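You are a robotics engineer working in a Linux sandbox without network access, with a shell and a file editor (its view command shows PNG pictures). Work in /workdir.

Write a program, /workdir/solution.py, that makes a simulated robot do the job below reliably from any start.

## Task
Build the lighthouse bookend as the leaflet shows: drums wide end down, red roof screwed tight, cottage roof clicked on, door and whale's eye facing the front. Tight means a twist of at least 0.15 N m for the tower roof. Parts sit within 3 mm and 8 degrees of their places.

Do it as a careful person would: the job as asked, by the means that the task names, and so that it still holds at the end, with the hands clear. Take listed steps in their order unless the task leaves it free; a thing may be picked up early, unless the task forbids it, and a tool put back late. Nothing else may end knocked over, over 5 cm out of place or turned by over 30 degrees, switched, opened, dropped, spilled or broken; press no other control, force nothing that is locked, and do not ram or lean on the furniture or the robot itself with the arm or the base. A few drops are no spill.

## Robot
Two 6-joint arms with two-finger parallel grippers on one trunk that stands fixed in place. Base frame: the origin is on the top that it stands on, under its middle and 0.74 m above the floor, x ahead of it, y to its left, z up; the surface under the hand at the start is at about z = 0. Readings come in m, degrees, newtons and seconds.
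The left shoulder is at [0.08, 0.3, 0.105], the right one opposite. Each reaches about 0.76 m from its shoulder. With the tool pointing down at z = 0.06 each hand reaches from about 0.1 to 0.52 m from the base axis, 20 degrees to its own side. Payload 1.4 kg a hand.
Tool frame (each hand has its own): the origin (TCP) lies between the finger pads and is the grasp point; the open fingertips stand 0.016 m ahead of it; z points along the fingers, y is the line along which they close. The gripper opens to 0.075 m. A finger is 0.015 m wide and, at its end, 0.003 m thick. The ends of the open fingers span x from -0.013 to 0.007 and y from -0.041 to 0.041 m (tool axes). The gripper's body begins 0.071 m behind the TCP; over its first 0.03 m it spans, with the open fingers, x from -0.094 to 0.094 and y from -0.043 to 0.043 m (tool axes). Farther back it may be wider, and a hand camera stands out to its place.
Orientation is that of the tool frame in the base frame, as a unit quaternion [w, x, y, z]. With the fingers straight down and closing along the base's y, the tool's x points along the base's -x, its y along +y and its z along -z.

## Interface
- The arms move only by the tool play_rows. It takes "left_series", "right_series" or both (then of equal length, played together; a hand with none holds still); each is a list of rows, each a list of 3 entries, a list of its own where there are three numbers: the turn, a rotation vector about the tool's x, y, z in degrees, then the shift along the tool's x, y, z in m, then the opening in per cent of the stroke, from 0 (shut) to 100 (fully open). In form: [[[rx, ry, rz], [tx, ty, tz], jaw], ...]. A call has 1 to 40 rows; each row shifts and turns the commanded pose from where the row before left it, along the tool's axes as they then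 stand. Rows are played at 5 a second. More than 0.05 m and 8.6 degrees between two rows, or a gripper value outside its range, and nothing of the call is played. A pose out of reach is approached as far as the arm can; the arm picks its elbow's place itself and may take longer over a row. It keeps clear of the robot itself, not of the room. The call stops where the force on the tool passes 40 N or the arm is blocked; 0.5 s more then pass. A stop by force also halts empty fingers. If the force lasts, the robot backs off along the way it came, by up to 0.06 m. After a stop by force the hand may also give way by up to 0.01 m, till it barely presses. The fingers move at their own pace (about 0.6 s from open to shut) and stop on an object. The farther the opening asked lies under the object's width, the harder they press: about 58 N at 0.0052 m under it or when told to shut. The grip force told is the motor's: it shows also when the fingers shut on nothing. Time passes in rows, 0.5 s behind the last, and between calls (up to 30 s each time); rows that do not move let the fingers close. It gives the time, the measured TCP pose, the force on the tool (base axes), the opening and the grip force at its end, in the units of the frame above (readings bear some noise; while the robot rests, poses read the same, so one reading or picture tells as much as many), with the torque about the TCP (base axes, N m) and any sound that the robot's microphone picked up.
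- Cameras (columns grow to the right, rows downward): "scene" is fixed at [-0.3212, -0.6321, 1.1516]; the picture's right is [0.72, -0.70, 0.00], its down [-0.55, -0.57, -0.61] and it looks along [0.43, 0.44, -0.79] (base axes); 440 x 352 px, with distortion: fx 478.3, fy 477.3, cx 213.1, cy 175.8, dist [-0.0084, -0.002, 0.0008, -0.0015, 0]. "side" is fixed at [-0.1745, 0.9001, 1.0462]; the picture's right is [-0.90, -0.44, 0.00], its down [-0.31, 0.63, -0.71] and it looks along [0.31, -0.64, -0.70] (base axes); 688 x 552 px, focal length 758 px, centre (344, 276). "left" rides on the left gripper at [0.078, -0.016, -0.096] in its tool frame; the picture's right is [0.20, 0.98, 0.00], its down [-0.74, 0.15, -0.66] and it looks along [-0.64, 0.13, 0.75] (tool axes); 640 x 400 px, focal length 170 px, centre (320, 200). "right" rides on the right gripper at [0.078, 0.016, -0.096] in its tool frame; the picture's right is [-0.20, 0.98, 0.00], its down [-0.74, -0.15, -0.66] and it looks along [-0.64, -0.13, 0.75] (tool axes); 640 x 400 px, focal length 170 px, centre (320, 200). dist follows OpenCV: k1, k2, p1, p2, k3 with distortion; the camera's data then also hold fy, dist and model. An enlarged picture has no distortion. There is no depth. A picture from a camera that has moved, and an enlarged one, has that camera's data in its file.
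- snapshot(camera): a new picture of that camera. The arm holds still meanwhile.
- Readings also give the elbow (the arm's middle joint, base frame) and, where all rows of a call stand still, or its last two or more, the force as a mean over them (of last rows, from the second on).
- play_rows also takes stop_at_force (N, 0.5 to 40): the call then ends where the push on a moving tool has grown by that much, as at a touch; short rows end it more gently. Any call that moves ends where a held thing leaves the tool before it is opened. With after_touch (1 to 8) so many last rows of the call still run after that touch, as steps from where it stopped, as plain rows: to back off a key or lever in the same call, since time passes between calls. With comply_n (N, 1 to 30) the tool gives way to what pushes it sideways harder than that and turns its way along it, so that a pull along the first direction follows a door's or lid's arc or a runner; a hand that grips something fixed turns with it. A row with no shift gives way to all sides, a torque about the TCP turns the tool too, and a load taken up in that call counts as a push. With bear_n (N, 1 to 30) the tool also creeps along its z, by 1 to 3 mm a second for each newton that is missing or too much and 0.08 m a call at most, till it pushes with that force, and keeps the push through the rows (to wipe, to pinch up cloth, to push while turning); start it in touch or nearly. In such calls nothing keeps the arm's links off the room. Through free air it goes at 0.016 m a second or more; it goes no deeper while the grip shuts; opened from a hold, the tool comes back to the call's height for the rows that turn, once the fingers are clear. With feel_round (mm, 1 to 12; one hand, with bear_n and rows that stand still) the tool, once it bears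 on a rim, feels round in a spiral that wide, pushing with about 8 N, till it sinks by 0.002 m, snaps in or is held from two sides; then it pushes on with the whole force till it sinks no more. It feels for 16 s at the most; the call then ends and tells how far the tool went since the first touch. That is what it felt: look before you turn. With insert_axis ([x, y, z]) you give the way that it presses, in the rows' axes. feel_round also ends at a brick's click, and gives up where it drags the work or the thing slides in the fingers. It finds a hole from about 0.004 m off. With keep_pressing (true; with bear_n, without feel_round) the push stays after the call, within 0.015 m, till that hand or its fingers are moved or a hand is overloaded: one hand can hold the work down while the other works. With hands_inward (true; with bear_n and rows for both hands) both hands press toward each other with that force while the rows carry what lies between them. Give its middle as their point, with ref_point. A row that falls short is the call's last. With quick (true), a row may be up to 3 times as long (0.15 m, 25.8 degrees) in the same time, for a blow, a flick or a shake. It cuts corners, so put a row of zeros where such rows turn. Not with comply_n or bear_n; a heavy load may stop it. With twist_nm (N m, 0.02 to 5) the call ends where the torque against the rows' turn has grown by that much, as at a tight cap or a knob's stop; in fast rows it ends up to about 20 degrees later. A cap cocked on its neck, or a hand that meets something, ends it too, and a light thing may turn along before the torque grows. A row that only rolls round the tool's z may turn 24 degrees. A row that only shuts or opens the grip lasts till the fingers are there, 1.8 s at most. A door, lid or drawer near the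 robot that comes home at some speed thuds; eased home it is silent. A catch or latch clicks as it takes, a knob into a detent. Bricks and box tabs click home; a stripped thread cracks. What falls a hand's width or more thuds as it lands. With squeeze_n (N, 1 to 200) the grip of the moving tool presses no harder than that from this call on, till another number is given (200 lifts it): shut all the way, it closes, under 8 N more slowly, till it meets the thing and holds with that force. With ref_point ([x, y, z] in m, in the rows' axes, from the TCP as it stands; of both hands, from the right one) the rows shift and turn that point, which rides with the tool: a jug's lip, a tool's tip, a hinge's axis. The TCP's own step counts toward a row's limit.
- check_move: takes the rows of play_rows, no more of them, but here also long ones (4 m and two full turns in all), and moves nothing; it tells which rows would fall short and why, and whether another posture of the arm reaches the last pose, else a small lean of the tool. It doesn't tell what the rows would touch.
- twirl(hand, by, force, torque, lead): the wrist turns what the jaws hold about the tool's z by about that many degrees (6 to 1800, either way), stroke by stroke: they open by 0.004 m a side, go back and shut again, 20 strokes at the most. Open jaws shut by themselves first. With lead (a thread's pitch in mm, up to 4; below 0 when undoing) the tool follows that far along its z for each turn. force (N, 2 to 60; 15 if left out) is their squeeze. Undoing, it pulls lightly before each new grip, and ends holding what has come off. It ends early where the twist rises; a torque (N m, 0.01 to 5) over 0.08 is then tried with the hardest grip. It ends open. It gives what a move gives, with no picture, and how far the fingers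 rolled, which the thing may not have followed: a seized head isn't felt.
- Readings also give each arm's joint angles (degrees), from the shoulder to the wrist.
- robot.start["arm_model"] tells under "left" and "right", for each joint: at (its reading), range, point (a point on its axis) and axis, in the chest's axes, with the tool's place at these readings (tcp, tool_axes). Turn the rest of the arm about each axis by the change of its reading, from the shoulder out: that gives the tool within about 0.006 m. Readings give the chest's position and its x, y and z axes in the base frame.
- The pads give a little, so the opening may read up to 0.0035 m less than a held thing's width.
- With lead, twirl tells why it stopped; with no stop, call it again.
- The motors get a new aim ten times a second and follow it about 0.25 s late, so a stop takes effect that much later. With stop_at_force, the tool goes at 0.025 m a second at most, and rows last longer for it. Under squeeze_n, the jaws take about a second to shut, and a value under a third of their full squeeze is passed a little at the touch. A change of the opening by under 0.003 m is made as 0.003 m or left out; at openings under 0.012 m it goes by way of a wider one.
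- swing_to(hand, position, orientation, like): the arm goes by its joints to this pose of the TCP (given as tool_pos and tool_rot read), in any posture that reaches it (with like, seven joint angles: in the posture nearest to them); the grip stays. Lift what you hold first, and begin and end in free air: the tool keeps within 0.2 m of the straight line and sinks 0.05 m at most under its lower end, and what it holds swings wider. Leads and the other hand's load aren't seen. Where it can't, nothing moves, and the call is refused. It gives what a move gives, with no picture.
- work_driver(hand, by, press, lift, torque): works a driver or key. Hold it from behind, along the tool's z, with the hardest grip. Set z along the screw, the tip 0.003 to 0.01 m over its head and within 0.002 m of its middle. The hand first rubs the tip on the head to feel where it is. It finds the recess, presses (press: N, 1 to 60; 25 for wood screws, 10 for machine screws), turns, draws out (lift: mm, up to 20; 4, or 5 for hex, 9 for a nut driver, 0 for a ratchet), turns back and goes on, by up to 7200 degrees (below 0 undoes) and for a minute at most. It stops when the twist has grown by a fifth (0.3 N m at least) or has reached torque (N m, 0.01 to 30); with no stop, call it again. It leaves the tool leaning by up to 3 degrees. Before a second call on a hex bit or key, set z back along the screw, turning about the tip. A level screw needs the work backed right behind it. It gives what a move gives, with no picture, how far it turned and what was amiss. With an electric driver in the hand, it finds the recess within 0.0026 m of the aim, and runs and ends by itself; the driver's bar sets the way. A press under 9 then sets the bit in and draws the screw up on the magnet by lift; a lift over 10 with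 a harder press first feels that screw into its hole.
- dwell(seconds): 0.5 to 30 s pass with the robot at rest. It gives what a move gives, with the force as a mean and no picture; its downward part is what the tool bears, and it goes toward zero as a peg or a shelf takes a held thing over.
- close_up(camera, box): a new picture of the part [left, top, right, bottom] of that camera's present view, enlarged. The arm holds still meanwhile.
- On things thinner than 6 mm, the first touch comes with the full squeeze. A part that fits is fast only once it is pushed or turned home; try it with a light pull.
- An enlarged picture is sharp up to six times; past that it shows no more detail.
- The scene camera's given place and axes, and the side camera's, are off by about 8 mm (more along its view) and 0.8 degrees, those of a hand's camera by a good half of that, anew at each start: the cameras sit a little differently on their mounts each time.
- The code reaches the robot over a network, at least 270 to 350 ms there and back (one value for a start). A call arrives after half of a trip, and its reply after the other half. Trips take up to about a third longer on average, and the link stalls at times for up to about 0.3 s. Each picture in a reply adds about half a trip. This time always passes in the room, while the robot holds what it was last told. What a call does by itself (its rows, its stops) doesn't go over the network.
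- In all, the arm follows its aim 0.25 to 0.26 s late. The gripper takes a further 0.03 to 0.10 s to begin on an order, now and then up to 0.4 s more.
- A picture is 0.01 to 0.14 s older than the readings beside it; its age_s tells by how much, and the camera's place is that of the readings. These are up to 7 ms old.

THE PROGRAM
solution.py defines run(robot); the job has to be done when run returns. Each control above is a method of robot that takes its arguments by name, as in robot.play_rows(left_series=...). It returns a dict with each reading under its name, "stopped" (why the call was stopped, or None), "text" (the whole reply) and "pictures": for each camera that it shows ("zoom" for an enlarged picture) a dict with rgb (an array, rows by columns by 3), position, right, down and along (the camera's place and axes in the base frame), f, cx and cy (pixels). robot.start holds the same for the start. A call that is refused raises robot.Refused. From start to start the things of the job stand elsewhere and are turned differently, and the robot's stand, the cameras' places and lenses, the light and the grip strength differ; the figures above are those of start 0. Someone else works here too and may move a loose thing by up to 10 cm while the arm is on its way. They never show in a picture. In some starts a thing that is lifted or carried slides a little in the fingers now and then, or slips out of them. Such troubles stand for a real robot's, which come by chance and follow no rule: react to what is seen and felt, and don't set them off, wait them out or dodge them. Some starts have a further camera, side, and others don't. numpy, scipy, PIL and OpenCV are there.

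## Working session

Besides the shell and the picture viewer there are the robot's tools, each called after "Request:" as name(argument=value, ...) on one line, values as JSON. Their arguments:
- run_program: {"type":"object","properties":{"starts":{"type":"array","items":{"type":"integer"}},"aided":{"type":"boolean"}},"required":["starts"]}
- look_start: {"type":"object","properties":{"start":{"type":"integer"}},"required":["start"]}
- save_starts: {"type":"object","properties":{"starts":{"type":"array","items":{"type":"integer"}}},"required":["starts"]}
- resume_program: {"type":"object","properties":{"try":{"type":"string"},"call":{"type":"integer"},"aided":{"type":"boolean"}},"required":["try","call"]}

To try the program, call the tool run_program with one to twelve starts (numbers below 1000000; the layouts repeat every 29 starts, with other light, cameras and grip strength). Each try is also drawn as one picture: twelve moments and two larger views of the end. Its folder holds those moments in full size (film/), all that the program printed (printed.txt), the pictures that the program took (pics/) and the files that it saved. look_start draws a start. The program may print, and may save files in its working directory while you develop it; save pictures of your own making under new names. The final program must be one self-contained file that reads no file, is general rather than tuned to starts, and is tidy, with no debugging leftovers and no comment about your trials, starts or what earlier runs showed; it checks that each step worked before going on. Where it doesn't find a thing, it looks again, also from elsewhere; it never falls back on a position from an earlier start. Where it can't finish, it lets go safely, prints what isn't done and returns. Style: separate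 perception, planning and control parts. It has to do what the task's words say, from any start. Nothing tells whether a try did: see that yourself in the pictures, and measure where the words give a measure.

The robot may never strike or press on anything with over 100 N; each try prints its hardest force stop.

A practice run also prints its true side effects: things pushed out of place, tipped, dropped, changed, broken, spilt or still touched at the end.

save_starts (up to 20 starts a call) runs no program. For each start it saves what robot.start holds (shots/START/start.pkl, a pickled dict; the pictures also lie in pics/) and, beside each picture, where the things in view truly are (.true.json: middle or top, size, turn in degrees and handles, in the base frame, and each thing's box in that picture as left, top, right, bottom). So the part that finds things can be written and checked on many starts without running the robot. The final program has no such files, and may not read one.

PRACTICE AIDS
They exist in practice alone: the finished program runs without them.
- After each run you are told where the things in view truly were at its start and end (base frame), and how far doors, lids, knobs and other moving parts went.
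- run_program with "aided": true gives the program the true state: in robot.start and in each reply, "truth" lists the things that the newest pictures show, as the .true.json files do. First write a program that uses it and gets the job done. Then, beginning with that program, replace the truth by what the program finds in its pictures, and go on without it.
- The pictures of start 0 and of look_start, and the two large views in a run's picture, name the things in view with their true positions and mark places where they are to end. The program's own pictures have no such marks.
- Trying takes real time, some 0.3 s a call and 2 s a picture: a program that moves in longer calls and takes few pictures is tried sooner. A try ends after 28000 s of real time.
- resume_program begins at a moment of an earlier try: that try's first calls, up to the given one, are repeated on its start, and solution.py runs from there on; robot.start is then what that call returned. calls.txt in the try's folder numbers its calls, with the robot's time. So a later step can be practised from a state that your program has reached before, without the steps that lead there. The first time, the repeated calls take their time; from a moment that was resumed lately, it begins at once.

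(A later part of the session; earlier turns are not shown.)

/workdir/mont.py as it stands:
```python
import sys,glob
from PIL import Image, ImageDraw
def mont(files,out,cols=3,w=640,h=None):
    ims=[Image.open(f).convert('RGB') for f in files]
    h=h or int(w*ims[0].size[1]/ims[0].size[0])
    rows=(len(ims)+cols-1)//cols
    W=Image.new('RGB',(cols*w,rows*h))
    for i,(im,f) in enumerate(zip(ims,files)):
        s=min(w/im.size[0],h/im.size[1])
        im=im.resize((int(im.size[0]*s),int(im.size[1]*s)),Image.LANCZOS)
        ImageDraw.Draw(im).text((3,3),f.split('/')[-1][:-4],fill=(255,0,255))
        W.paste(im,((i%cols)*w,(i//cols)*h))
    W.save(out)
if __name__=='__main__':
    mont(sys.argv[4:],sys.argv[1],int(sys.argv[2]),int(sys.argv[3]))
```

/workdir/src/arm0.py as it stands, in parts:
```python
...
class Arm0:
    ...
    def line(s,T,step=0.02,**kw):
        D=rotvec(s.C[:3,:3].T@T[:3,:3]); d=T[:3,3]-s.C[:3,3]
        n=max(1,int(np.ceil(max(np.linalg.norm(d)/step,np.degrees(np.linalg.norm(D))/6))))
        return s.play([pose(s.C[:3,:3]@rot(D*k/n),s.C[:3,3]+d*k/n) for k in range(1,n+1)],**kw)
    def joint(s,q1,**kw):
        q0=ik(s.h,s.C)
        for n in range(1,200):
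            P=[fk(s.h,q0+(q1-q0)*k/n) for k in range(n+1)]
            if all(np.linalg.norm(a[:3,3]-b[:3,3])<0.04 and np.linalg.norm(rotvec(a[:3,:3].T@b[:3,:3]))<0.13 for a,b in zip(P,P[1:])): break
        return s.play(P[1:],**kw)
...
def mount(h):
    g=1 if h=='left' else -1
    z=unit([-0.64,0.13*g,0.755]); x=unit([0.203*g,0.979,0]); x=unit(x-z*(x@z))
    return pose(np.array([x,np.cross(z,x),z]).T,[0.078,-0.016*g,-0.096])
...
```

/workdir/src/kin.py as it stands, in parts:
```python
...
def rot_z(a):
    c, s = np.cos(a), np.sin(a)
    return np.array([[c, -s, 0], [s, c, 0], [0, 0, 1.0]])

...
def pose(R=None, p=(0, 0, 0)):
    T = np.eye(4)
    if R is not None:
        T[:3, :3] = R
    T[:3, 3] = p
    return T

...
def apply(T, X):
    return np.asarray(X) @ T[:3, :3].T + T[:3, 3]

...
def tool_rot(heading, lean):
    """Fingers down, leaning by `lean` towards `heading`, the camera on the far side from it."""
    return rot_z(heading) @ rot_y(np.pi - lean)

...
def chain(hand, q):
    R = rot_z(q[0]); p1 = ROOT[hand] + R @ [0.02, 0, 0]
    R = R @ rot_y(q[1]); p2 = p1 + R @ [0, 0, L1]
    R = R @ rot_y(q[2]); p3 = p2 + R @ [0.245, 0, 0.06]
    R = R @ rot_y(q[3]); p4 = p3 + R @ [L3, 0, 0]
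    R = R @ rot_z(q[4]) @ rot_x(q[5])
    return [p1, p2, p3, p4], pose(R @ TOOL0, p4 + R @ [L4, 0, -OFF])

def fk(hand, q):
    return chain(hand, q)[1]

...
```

```bash
cd /workdir; cat runs/010_start9/log.txt; echo; head -15 runs/010_start23/log.txt; python3 - <<'E'
import pickle,collections,re
P=pickle.load(open('runs/010_start9/probe.pkl','rb'))+pickle.load(open('runs/010_start23/probe.pkl','rb'))
c=collections.Counter(re.sub(r'[-\d.]+','#',r['text'])[:260] for T,r in P)
for k,v in c.most_common(6): print(v,repr(k))
print(P[0][1].keys())
E
```

```text
arrive   t=  3.4 [-0.2 -1.7  0.7  0.1 -0.4 -0.1] F=[-0.  0.  2.]
dwell    t=  4.7 [-0.5 -1.3 -0.6  0.  -0.4 -0.1] F=[ 0. -1.  1.]
dwell    t=  6.0 [-0.5 -1.3 -0.6  0.  -0.4 -0.1] F=[0. 0. 2.]
dwell    t=  7.4 [-0.5 -1.3 -0.6  0.  -0.4 -0.1] F=[ 0. -1.  1.]
dwell    t=  8.7 [-0.5 -1.3 -0.6  0.  -0.4 -0.1] F=[ 0. -0.  1.]
dwell    t= 10.1 [-0.5 -1.3 -0.6  0.  -0.4 -0.1] F=[-0.  0.  1.]
dwell    t= 11.4 [-0.5 -1.3 -0.6  0.  -0.4 -0.1] F=[ 0. -1.  1.]
step     t= 12.5 [-1.1 -0.9 -1.5  0.  -0.1 -0.1] F=[-5. -1. -5.]
step     t= 13.5 [-0.4 -0.9 -0.5  0.1 -0.2 -0.1] F=[-2.  0. -2.]
step     t= 14.6 [-0.4 -0.5 -0.8  0.1 -0.2 -0.2] F=[-2.  1. -1.]
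down     t= 16.4 [-0.3  0.2 -0.4  0.1  0.1 -0.1] F=[ 1. -0.  2.]
down     t= 18.2 [-0.2 -0.1  0.1  0.1  0.2 -0.1] F=[ 2. -0.  1.]
down     t= 20.0 [ 0.4  0.6  0.   0.1  0.1 -0.1] F=[ 3. -0.  1.]
down     t= 21.9 [ 0.4 -0.3 -0.2  0.   0.1 -0.1] F=[ 2. -0.  3.]
arrive   t= 24.5 [ 0.3 -0.2 -0.6  0.1 -0.3 -0.9] F=[-5. -1. -5.]
dwell    t= 25.8 [ 0.3 -0.3 -0.5  0.1 -0.3 -0.9] F=[-2. -1. -2.]
dwell    t= 27.1 [ 0.3 -0.3 -0.5  0.1 -0.3 -0.9] F=[-1. -1. -1.]
dwell    t= 28.4 [ 0.3 -0.3 -0.5  0.1 -0.3 -0.9] F=[-2. -1. -2.]
dwell    t= 29.7 [ 0.3 -0.3 -0.5  0.1 -0.3 -0.9] F=[-2. -1. -1.]
dwell    t= 31.1 [ 0.3 -0.3 -0.5  0.1 -0.3 -0.9] F=[-2. -2. -1.]
dwell    t= 32.4 [ 0.3 -0.3 -0.5  0.1 -0.3 -0.9] F=[-2. -0. -1.]
step     t= 33.4 [-0.2 -0.4 -0.6 -0.  -0.4 -0.8] F=[-3. -1. -2.]
step     t= 34.4 [ 0.3 -1.4 -0.5 -0.  -0.4 -0.8] F=[-2. -1. -1.]
step     t= 35.5 [ 0.6 -0.9  0.3  0.  -0.4 -0.5] F=[1. 2. 1.]
down     t= 37.3 [ 0.6 -0.1  0.1 -0.2  0.1 -0.5] F=[2. 1. 2.]
down     t= 39.1 [ 1.1  0.4  0.2 -0.2  0.1 -0.5] F=[2. 0. 1.]
down     t= 40.9 [ 0.3  0.8  1.1 -0.1 -0.  -0.3] F=[2. 0. 1.]
down     t= 42.7 [ 0.5  0.9  0.3 -0.1  0.  -0.3] F=[1. 1. 0.]
arrive   t=  3.3 [-1.1  1.3  2.2  0.  -0.5  0. ] F=[-1. -0.  1.]
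dwell    t=  4.6 [-1.3  1.6  1.6 -0.1 -0.4  0.1] F=[0. 0. 1.]
dwell    t=  5.9 [-1.3  1.6  1.6 -0.1 -0.4  0.1] F=[-1. -0.  1.]
dwell    t=  7.2 [-1.3  1.6  1.6 -0.1 -0.4  0.1] F=[ 0. -0.  1.]
dwell    t=  8.5 [-1.3  1.6  1.6 -0.1 -0.4  0.1] F=[-1. -0.  2.]
dwell    t=  9.8 [-1.3  1.6  1.6 -0.1 -0.4  0.1] F=[ 0. -1.  0.]
dwell    t= 11.2 [-1.3  1.6  1.6 -0.1 -0.4  0.1] F=[-0. -0.  1.]
step     t= 12.3 [-1.7  1.7 -0.1 -0.1 -0.   0.1] F=[-4. -1. -4.]
step     t= 13.3 [-1.6  0.5 -0.6 -0.1 -0.  -0. ] F=[-0.  1. -1.]
step     t= 14.4 [-1.8  1.5 -0.4 -0.1 -0.  -0.1] F=[-1.  1. -0.]
down     t= 16.3 [ 0.3  1.2  1.9 -0.2 -0.  -0.1] F=[3. 1. 4.]
down     t= 18.1 [ 0.5  0.6 -0.3 -0.2  0.3 -0.1] F=[2. 1. 1.]
down     t= 20.0 [-0.2 -0.1 -0.4 -0.2  0.2 -0.1] F=[2. 1. 1.]
down     t= 21.8 [ 0.5  1.3  0.8 -0.2  0.1 -0.1] F=[ 2. -0.  1.]
arrive   t= 24.4 [ 0.5 -0.2  1.3 -0.1 -0.  -0.8] F=[-5. -1. -4.]
200 'every row is in reach'
21 "left hand would fall short: row # (row #: the arm would meet the robot's body; short by # m and # degrees; no clear posture reaches the last pose from here; it does with the tool turned by [#, #, #] degrees about the base axes)"
11 "left hand would fall short: row # (row #: the arm would meet the robot's body; short by # m and # degrees; no clear posture reaches the last pose from here)"
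4 "left hand would fall short: row #, # (row #: the arm would meet the robot's body; short by # m and # degrees; no clear posture reaches the last pose from here; it does with the tool turned by [#, #, #] degrees about the base axes)"
3 "left hand would fall short: row #, # (row #: the arm would meet the robot's body; short by # m and # degrees; no clear posture reaches the last pose from here)"
1 "left hand would fall short: row #, #, # (row #: the arm would meet the robot's body; short by # m and # degrees; no clear posture reaches the last pose from here)"
dict_keys(['stopped', 'text', 'every row is in reach', 'pictures'])
```

```bash
cd /workdir; cat > /tmp/s4.py <<'E'
import sys; sys.path.insert(0,'/workdir/src')
from dev import *
P=pickle.load(open('runs/010_start9/probe.pkl','rb'))+pickle.load(open('runs/010_start23/probe.pkl','rb'))
rows=[]
for T,r in P:
    q=ik('left',T); ps,_=chain('left',q)
    cam=apply(T,[.085,-.018,-.105]); R0=ROOT['left']
    def seg(p,a,b): t=np.clip((p-a)@(b-a)/((b-a)@(b-a)),0,1); return np.linalg.norm(p-a-t*(b-a))
    G=apply(T,[[-.096,s*.043,z] for s in(-1,1) for z in(-.062,-.09)]+[[.007,s*.043,z] for s in(-1,1) for z in(-.062,-.09)]+[[0,s*.04,.016] for s in (-1,1)]+[[0,s*.06,-.055] for s in(-1,1)])
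    rows.append([ 'short' in r['text'], np.hypot(*(cam-R0)[:2]),cam[2],seg(cam,ps[0],ps[1]),min(np.hypot(*(g-R0)[:2]) for g in G),np.hypot(*(ps[3]-R0)[:2]),np.hypot(*(ps[2]-R0)[:2]),np.hypot(*(T[:3,3]-R0)[:2]),T[2,3],cam[0],cam[1],*np.degrees(q[[0,2,4]])/1000])
A=np.array(rows); np.set_printoptions(precision=0); 
print('bad camr camz camarm gr w4r w3r r z cx cy')
B=A[A[:,0]>0]; print((B[np.argsort(B[:,1])]*1000)[12:])
B=A[A[:,0]==0]; print((B[np.argsort(B[:,1])]*1000)[:14])
E
python3 /tmp/s4.py
```

```text
bad camr camz camarm gr w4r w3r r z cx cy
[[1000.  119.  150.  117.   68.  139.  137.  125.   50.  -12.  395.   69.   53.   -3.]
 [1000.  119.   63.  113.   39.   82.   76.  103.   20.  167.  248.   15.   67.   32.]
 [1000.  121.   84.  107.   64.  117.  118.  132.   50.  112.  409.   30.   57.  -36.]
 [1000.  130.  180.  139.   48.  109.  107.  109.  100.  126.  412.    5.   44.  -15.]
 [1000.  144.  117.  131.   48.  105.  100.  111.   50.  177.  215.    8.   57.   21.]
 [1000.  147.  162.  149.   64.  119.  121.  121.   50.   14.  440.   49.   57.    5.]
 [1000.  147.  147.  144.   76.  133.  141.  138.   20.  206.  281.  -68.   63.   19.]
 [1000.  154.  196.  167.   60.  108.  108.  112.  100.  190.  382.  -21.   45.   -5.]
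 [1000.  155.  147.  150.   60.  105.  106.  111.   50.  144.  430.    4.   57.   -5.]
 [1000.  159.  151.  155.   72.  125.  124.  128.   50.   77.  458.   32.   55.   -2.]
 [1000.  160.   90.  146.   83.  143.  143.  144.   20.  191.  209.  -74.   58.  -20.]
 [1000.  166.  121.  155.   72.  114.  114.  123.   20.  222.  264.  -63.   62.   -2.]
 [1000.  166.   88.  152.   63.  123.  121.  126.   20.  200.  389.   69.   61.   21.]
 [1000.  167.  109.  154.   76.  128.  129.  130.   20.   97.  463.   33.   60.  -10.]
 [1000.  175.  156.  170.   69.  133.  133.  129.   50.  226.  244.   29.   54.   -0.]
 [1000.  175.  128.  165.   62.  105.  105.  114.   20.  170.  163.   -2.   64.   -2.]
 [1000.  178.  162.  175.   80.  149.  151.  140.   50.  -14.  138.  -67.   53.   -5.]
 [1000.  182.  158.  177.   72.  128.  128.  130.   50.  158.  147.  -11.   55.   -2.]
 [1000.  190.  137.  154.  235.  316.  326.  256.   20.   68.  111. -100.   22.    4.]
 [1000.  192.   91.  173.  259.  286.  261.  299.   20.   50.  108.  -82.   36.    3.]
 [1000.  200.  215.  155.  244.  318.  327.  257.  100.   -2.  110.  -92.    8.   -2.]
 [1000.  204.  101.  187.  103.  164.  162.  164.   20.   -4.  107.  -75.   55.   14.]
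 [1000.  243.  219.  236.  179.  237.  239.  240.  100.  145.   72. -103.   29.   11.]
 [1000.  251.  164.  210.  248.  330.  335.  295.   50.   95.   52. -104.   15.    5.]
 [1000.  286.  131.  268.  191.  253.  254.  252.   20.  -34.   30.  -81.   38.   -4.]
 [1000.  287.  112.  268.  166.  225.  237.  217.   50.  -22.   24.  -90.   36.   22.]
 [1000.  290.  184.  274.  205.  267.  264.  266.  100.  -11.   19.  -81.   20.   12.]
 [1000.  315.  143.  296.  211.  266.  267.  268.   50.   -1.   -9.  -79.   30.    7.]]
[[  0.  16. 219.  80.  91.  82.  40. 139. 180.  75. 294.  36.  33.  -2.]
 [  0.  26. 236.  80.  61.  83.  53. 115. 180.  34. 303.  77.  29. -12.]
 [  0.  35. 258.  90. 105. 140. 121. 142. 180.  60. 335.  63.  23.  -5.]
 [  0.  37. 231.  92.  93.  98.  63. 140. 180.  95. 287.  39.  30.   5.]
 [  0.  49. 194.  66. 102. 155. 147. 133. 100.  91. 338.   9.  41.  -3.]
 [  0.  54. 191.  70.  76. 120. 109. 102. 100. 107. 274.  49.  45.   3.]
 [  0.  68. 239. 109. 144. 154. 122. 185. 180. 118. 264. -12.  25.   1.]
 [  0.  69. 188.  83.  97. 142. 130. 129. 100.  50. 232. -43.  42.   3.]
 [  0.  69. 243. 110. 136. 153. 124. 178. 180. 117. 261.  -7.  24.   3.]
 [  0.  71. 233. 111. 147. 152. 118. 191. 180.  78. 231. -57.  26.   1.]
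 [  0.  73. 219.  74. 127. 204. 218. 129. 100.  54. 228. -72.  33.  -1.]
 [  0.  73. 176.  85.  73. 122. 107. 126. 100.  -4. 336.  90.  45. -12.]
 [  0.  74. 155.  64. 155. 202. 202. 159.  50.  74. 227. -70.  43.  -0.]
 [  0.  74. 207. 111.  54.  70.  36. 128. 180. 134. 296.  49.  33.  30.]]
```

```bash
cd /workdir; sed -i 's/\*1000)\[12:\])/*1000)[:12])/; $d' /tmp/s4.py; python3 /tmp/s4.py; python3 mont.py tmp/a.png 2 700 start0/pics/000_side.png shots/9/pics/*scene.png
```

```text
bad camr camz camarm gr w4r w3r r z cx cy
[[1000.   12.  142.   14.   79.  122.  112.  102.   50.   71.  296.  -99.   56.   -2.]
 [1000.   17.  134.   14.   60.   54.   12.  116.  100.   56.  284.  104.   54.  -13.]
 [1000.   28.   49.   66.   72.   57.   11.  125.   20.   32.  301.  -87.   75.    6.]
 [1000.   40.  121.   36.   96.  118.   94.  131.   50.   29.  274.  -81.   58.    3.]
 [1000.   48.  130.   39.  123.  111.   65.  179.  100.   71.  347.   94.   54.   -2.]
 [1000.   49.  117.   43.   99.  145.  138.  115.   20.  108.  290.   45.   59.    1.]
 [1000.   52.   97.   34.  130.  128.   90.  176.   50.  108.  319.   41.   61.   -0.]
 [1000.   55.   76.   49.  114.  103.   56.  175.   50.  110.  323.   55.   67.    6.]
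 [1000.   63.   73.   66.   74.   94.   63.  130.   20.  120.  280.   45.   69.   13.]
 [1000.   79.  141.   72.   83.  173.  187.  116.   20.   15.  365.   71.   54.    7.]
 [1000.   95.   87.   89.   53.   96.   78.  110.   20.  154.  315.   72.   66.   15.]
 [1000.   96.  112.   87.   58.  106.   93.  118.   50.   64.  396.   31.   58.  -22.]]
```

View /workdir/tmp/a.png

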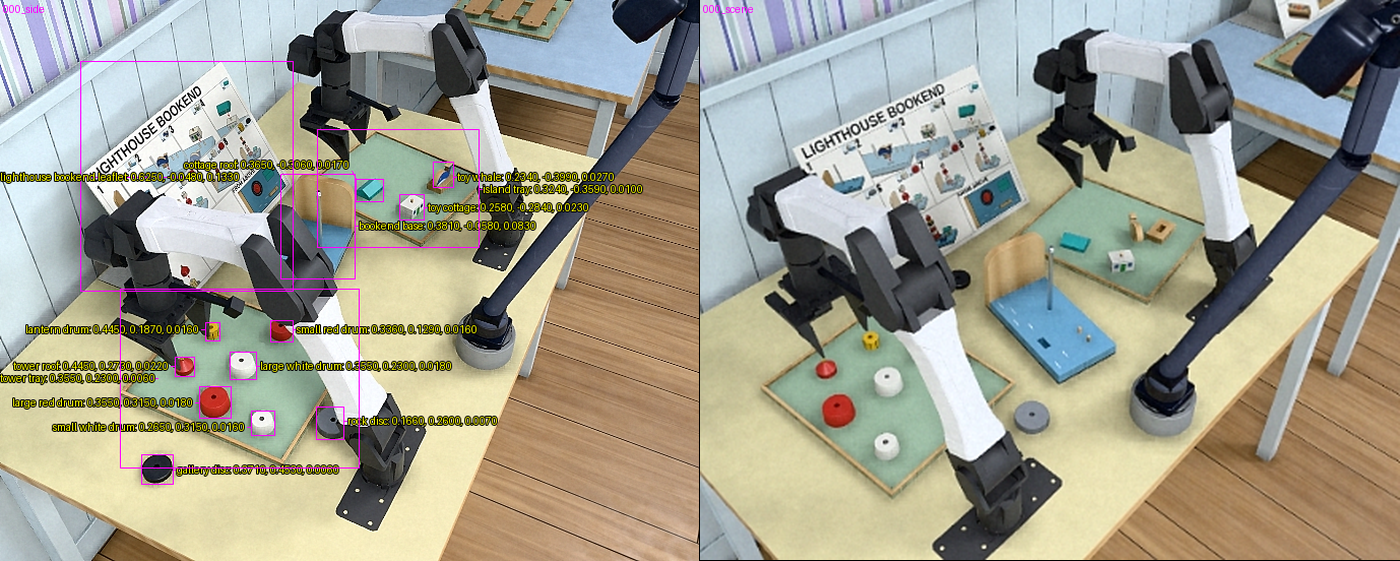

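```bash
cd /workdir; cat cal_arm.py; python3 cal_arm.py | cut -c1-220 | tail -32
```

```text
import sys; sys.path.insert(0,'src')
from dev import *
from arm0 import mount
from scipy.optimize import least_squares
def grav(h,q):
    (p1,p2,p3,p4),T=chain(h,q)
    m=[((p1+p2)/2,1.2),((p2+p3)/2,0.9),(p3,0.4),(p4,0.4),(apply(T,[-0.04,0,-0.1]),0.7)]
    R=rot_z(q[0]); ay=R[:,1]; Rp=R@rot_y(q[1]+q[2]+q[3])
    ax=[(p1,ay,0),(p2,ay,1),(p3,ay,3),(p4,Rp[:,2],4),(p4,T[:3,2],4)]
    return np.array([0]+[sum(np.cross(c-p,[0,0,-9.81*w])@a for c,w in m[k:]) for p,a,k in ax])
for s in (4,13,23):
    D=pickle.load(open(f'tmp/fits{s}.pkl','rb')); B=D.pop()
    for h in ('left','right'):
        V=[(ik(h,pose(from_quat(r[h+'_tool_rot']),r[h+'_tool_pos'])),G,f) for hh,r,G,f in D if hh==h and f.found>0.72]
        M=np.mean([inv(fk(h,q))@G for q,G,f in V],0); M[:3,:3]=Rotation.from_matrix(M[:3,:3]).as_matrix()
        if s==4: print(h,'mount',np.round(M[:3],4).tolist())
        for mode in ('none','off','off+sag'):
            def res(x,raw=False):
                o=[]
                for q,G,f in V:
                    qq=q+(mode!='none')*x[:6]+(mode=='off+sag')*grav(h,q)*np.r_[0,x[15:20]]
                    C=nudge(fk(h,qq)@M,x[6:12]*(mode!='none')); Bx=nudge(B,[0,0,x[12],x[13],x[14],0])
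                    e=twist(inv(C)@Bx@inv(f.T)); o.append(e)
                o=np.array(o)
                if raw: return o
                return np.r_[(o/[.003,.003,.003,.001,.001,.001]).ravel(),x/np.r_[[.05]*6,[.008]*3,[.004]*3,.005,.0004,.0004,[.01]*5]]
            x=least_squares(res,np.zeros(20)).x; e=res(x,True)
            print(s,h,len(V),mode,'rms deg',np.degrees(e[:,:3].std(0)),'mm',e[:,3:].std(0)*1000,'| off',np.degrees(x[:6]),'mnt',np.degrees(x[6:9]),x[9:12]*1000,'sag',np.degrees(x[15:]))
left mount [[0.2026, -0.7384, -0.6432, 0.0782], [0.9793, 0.153, 0.1328, -0.0156], [0.0004, -0.6568, 0.7541, -0.0953]]
4 left 12 none rms deg [1.54 0.56 0.49] mm [1.95 3.86 3.75] | off [0. 0. 0. 0. 0. 0.] mnt [0. 0. 0.] [0. 0. 0.] sag [0. 0. 0. 0. 0.]
4 left 12 off rms deg [0.39 0.22 0.28] mm [1.91 1.52 1.95] | off [-0.79  0.81 -1.27  0.93  1.63  1.95] mnt [0.32 0.1  0.18] [-1.16 -2.74  8.12] sag [0. 0. 0. 0. 0.]
4 left 12 off+sag rms deg [0.35 0.23 0.25] mm [1.68 1.03 2.16] | off [-0.89  0.35 -3.12  0.78  1.71  1.78] mnt [0.36 0.06 0.13] [-0.7  -3.07  8.53] sag [ 0.1   0.38  0.44  0.44 -0.35]
right mount [[-0.203, -0.7387, -0.6427, 0.0782], [0.9792, -0.153, -0.1335, 0.0166], [0.0003, -0.6564, 0.7544, -0.0957]]
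4 right 12 none rms deg [1.   0.41 0.41] mm [5.14 4.03 1.82] | off [0. 0. 0. 0. 0. 0.] mnt [0. 0. 0.] [0. 0. 0.] sag [0. 0. 0. 0. 0.]
4 right 12 off rms deg [0.33 0.21 0.17] mm [1.36 2.1  1.55] | off [ 1.21  1.06 -1.72  0.78 -2.52  1.77] mnt [ 0.02 -0.05 -0.29] [ 7.85 -3.46 -3.62] sag [0. 0. 0. 0. 0.]
4 right 12 off+sag rms deg [0.31 0.18 0.15] mm [1.36 2.02 1.52] | off [ 1.34  0.91 -3.8   1.14 -2.66  1.97] mnt [ 0.13 -0.01 -0.25] [ 7.94 -3.48 -3.26] sag [ 0.04  0.43 -0.4   0.53 -0.22]
13 left 12 none rms deg [1.41 0.98 0.83] mm [3.69 5.61 3.23] | off [0. 0. 0. 0. 0. 0.] mnt [0. 0. 0.] [0. 0. 0.] sag [0. 0. 0. 0. 0.]
13 left 12 off rms deg [0.44 0.38 0.34] mm [1.95 4.3  2.02] | off [-1.12  0.76  0.63 -1.4   1.11  3.05] mnt [-0.2  -0.46 -0.29] [-0.31  3.99 -3.8 ] sag [0. 0. 0. 0. 0.]
13 left 12 off+sag rms deg [0.43 0.22 0.25] mm [1.64 3.66 1.86] | off [-0.91 -0.14 -3.18 -0.29  0.92  3.24] mnt [-0.36 -0.33 -0.13] [-1.21  3.05 -3.03] sag [ 0.3   0.74 -1.07 -0.69 -0.06]
13 right 10 none rms deg [1.02 2.47 2.57] mm [6.82 6.12 5.11] | off [0. 0. 0. 0. 0. 0.] mnt [0. 0. 0.] [0. 0. 0.] sag [0. 0. 0. 0. 0.]
13 right 10 off rms deg [0.15 0.21 0.24] mm [1.4  1.59 1.26] | off [-1.77  0.83  0.17  4.29 -0.1   4.18] mnt [ 0.37 -0.31 -0.  ] [-3.63 -3.97  0.53] sag [0. 0. 0. 0. 0.]
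13 right 10 off+sag rms deg [0.16 0.21 0.23] mm [1.39 1.6  1.27] | off [-1.77  0.82  0.42  4.19 -0.1   4.18] mnt [ 0.38 -0.31  0.  ] [-3.63 -3.94  0.49] sag [ 0.   -0.05  0.13 -0.27  0.1 ]
23 left 11 none rms deg [1.22 0.59 0.25] mm [1.89 4.54 2.22] | off [0. 0. 0. 0. 0. 0.] mnt [0. 0. 0.] [0. 0. 0.] sag [0. 0. 0. 0. 0.]
23 left 11 off rms deg [0.34 0.25 0.21] mm [1.66 2.46 1.63] | off [-1.07 -0.18  0.52 -0.71  1.9   0.28] mnt [-0.44 -0.38 -0.31] [-0.29  2.07 -5.89] sag [0. 0. 0. 0. 0.]
23 left 11 off+sag rms deg [0.32 0.26 0.2 ] mm [1.67 2.42 1.69] | off [-1.04 -0.38 -0.14 -0.69  1.84  0.35] mnt [-0.42 -0.39 -0.31] [-0.19  1.89 -5.77] sag [0.05 0.13 0.05 0.23 0.08]
23 right 11 none rms deg [1.03 1.89 1.29] mm [4.09 3.27 4.52] | off [0. 0. 0. 0. 0. 0.] mnt [0. 0. 0.] [0. 0. 0.] sag [0. 0. 0. 0. 0.]
23 right 11 off rms deg [0.34 0.36 0.14] mm [1.81 2.54 1.1 ] | off [-0.98 -0.    0.09  2.93  0.01 -0.12] mnt [0.24 0.31 0.16] [ 3.   -3.15  8.34] sag [0. 0. 0. 0. 0.]
23 right 11 off+sag rms deg [0.29 0.32 0.14] mm [1.84 2.48 1.27] | off [-1.    0.13  0.26  2.44  0.02 -0.15] mnt [0.3  0.31 0.16] [ 3.04 -3.44  8.44] sag [-0.05 -0.06  0.81  0.6  -0.13]
```

```bash
cd /workdir; python3 - <<'E'
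import sys; sys.path.insert(0,'src')
from dev import *
from arm0 import mount
for q in ([0,-5,-5,80],[0,-15,0,84],[0,-25,10,84],[0,-35,15,84],[0,-20,0,70],[0,10,-25,84],[0,-45,20,84]):
    T=fk('left',np.radians(q+[0,0])); C=T@mount('left'); lean=90-sum(q[1:]); a=np.radians(40.4+lean-49.7)
    print(q,'lean',lean,'tcp',(T[:3,3]-[.06,.3,0])[[0,2]].round(3).tolist(),'cam',(C[:3,3]-[.06,.3,0])[[0,2]].round(3).tolist(),'near r %.3f'%(C[0,3]-.06+C[2,3]*np.tan(a)))
import re
E
python3 - <<'E'
import json,glob,numpy as np,pickle
for s in range(29):
    t={x['name']:x for x in json.load(open(glob.glob(f'/workdir/shots/{s}/pics/*scene.true.json')[0]))['things']}
    out=[]
    for n,x in t.items():
        if 'tray' in n or 'leaflet' in n: continue
        c=np.array(x['centre'][:2]); r=[np.hypot(*(c-[.06,y])) for y in(.3,-.3)]
        if min(r)<0.185 or min(r)>0.43: out.append('%s %s r%.2f/%.2f'%(n[:11],c.tolist(),*r))
    if out: print(s,out)
E
```

```text
[0, -5, -5, 80] lean 20 tcp [0.269, 0.229] cam [0.163, 0.292] near r 0.218
[0, -15, 0, 84] lean 21 tcp [0.218, 0.241] cam [0.111, 0.303] near r 0.173
[0, -25, 10, 84] lean 21 tcp [0.175, 0.226] cam [0.067, 0.287] near r 0.127
[0, -35, 15, 84] lean 26 tcp [0.144, 0.226] cam [0.032, 0.278] near r 0.115
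[0, -20, 0, 70] lean 40 tcp [0.26, 0.281] cam [0.139, 0.304] near r 0.319
[0, 10, -25, 84] lean 21 tcp [0.332, 0.246] cam [0.225, 0.308] near r 0.289
[0, -45, 20, 84] lean 31 tcp [0.116, 0.221] cam [-0.0, 0.263] near r 0.104
0 ['rock disc [0.166, 0.26] r0.11/0.57']
1 ['rock disc [0.479, -0.075] r0.56/0.48', 'toy cottage [0.211, -0.341] r0.66/0.16']
2 ['toy cottage [0.208, -0.328] r0.65/0.15']
3 ['rock disc [0.156, 0.269] r0.10/0.58', 'large red d [0.355, 0.615] r0.43/0.96', 'gallery dis [0.236, 0.741] r0.47/1.06', 'tower roof [0.445, 0.573] r0.47/0.95']
4 ['rock disc [0.443, 0.002] r0.49/0.49', 'gallery dis [0.147, 0.193] r0.14/0.50', 'toy cottage [0.22, -0.21] r0.53/0.18', 'toy whale [0.222, -0.319] r0.64/0.16']
5 ['gallery dis [0.617, 0.184] r0.57/0.74', 'toy cottage [0.204, -0.254] r0.57/0.15', 'toy whale [0.206, -0.384] r0.70/0.17']
6 ['toy cottage [0.225, -0.298] r0.62/0.17', 'toy whale [0.231, -0.363] r0.68/0.18']
7 ['toy cottage [0.21, -0.359] r0.68/0.16']
8 ['gallery dis [0.53, 0.611] r0.56/1.03']
9 ['rock disc [0.138, 0.15] r0.17/0.46', 'gallery dis [0.456, 0.011] r0.49/0.50']
11 ['rock disc [0.172, 0.305] r0.11/0.62']
14 ['tower roof [0.445, 0.573] r0.47/0.95']
15 ['rock disc [0.099, 0.161] r0.14/0.46', 'toy cottage [0.228, -0.31] r0.63/0.17']
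16 ['gallery dis [0.418, 0.704] r0.54/1.07']
17 ['small white [0.223, 0.27] r0.17/0.59']
18 ['rock disc [0.393, 0.715] r0.53/1.07', 'gallery dis [0.481, 0.54] r0.48/0.94']
19 ['small white [0.215, 0.315] r0.16/0.63', 'toy cottage [0.216, -0.306] r0.63/0.16', 'toy whale [0.221, -0.374] r0.69/0.18']
20 ['gallery dis [0.2, 0.214] r0.16/0.53', 'tower roof [0.367, 0.614] r0.44/0.96']
21 ['gallery dis [0.155, 0.421] r0.15/0.73', 'toy cottage [0.229, -0.292] r0.62/0.17']
22 ['small white [0.21, 0.197] r0.18/0.52', 'gallery dis [0.171, -0.171] r0.48/0.17']
23 ['rock disc [0.135, 0.151] r0.17/0.46', 'gallery dis [0.211, 0.368] r0.17/0.68', 'toy whale [0.234, -0.309] r0.63/0.17']
24 ['toy cottage [0.224, -0.321] r0.64/0.17']
25 ['tower roof [0.445, 0.573] r0.47/0.95']
26 ['rock disc [0.184, 0.292] r0.12/0.60', 'large red d [0.355, 0.615] r0.43/0.96', 'lantern dru [0.448, 0.504] r0.44/0.89', 'tower roof [0.445, 0.573] r0.47/0.95']
```

```bash
cd /workdir
cat > solution.py <<'E'
import sys; sys.path.insert(0,'/workdir/src')
from arm0 import *
import pickle,cv2
def run(robot):
    A={h:Arm0(robot,h) for h in('left','right')}; log=[]
    def pack(p):
        p=dict(p); p['rgb']=cv2.imencode('.png',p['rgb'][...,:3])[1]; return p
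    for h,a in A.items():
        q=a.q(); a.line(pose(tool_rot(q[0],np.radians(30)),a.C[:3,3]+rot_z(q[0])@[-0.03,0,0.12]))
        a.joint(np.radians([60 if h=='left' else -60,-25,10,84,0,0]))
    for h,a in A.items():
        s=1 if h=='left' else -1
        for i,(az,roll) in enumerate([(-50,0),(-35,-90),(0,0),(35,90),(55,0)]):
            a.joint(np.radians([s*az,-25,10,84,0,s*roll])); a.line(a.C)
            L=dict(h=h,r={k:v for k,v in a.r.items() if k!='truth'},wide=pack(robot.snapshot(camera=h)['pictures'][h]),tiles=[])
            for y in (0,133):
                for x in (0,213,426): L['tiles'].append(pack(robot.close_up(camera=h,box=[x,y,x+214,y+134])['pictures']['zoom']))
            log.append(L)
    pickle.dump(log,open('survey.pkl','wb'))
E
```

```text
(no output)
```

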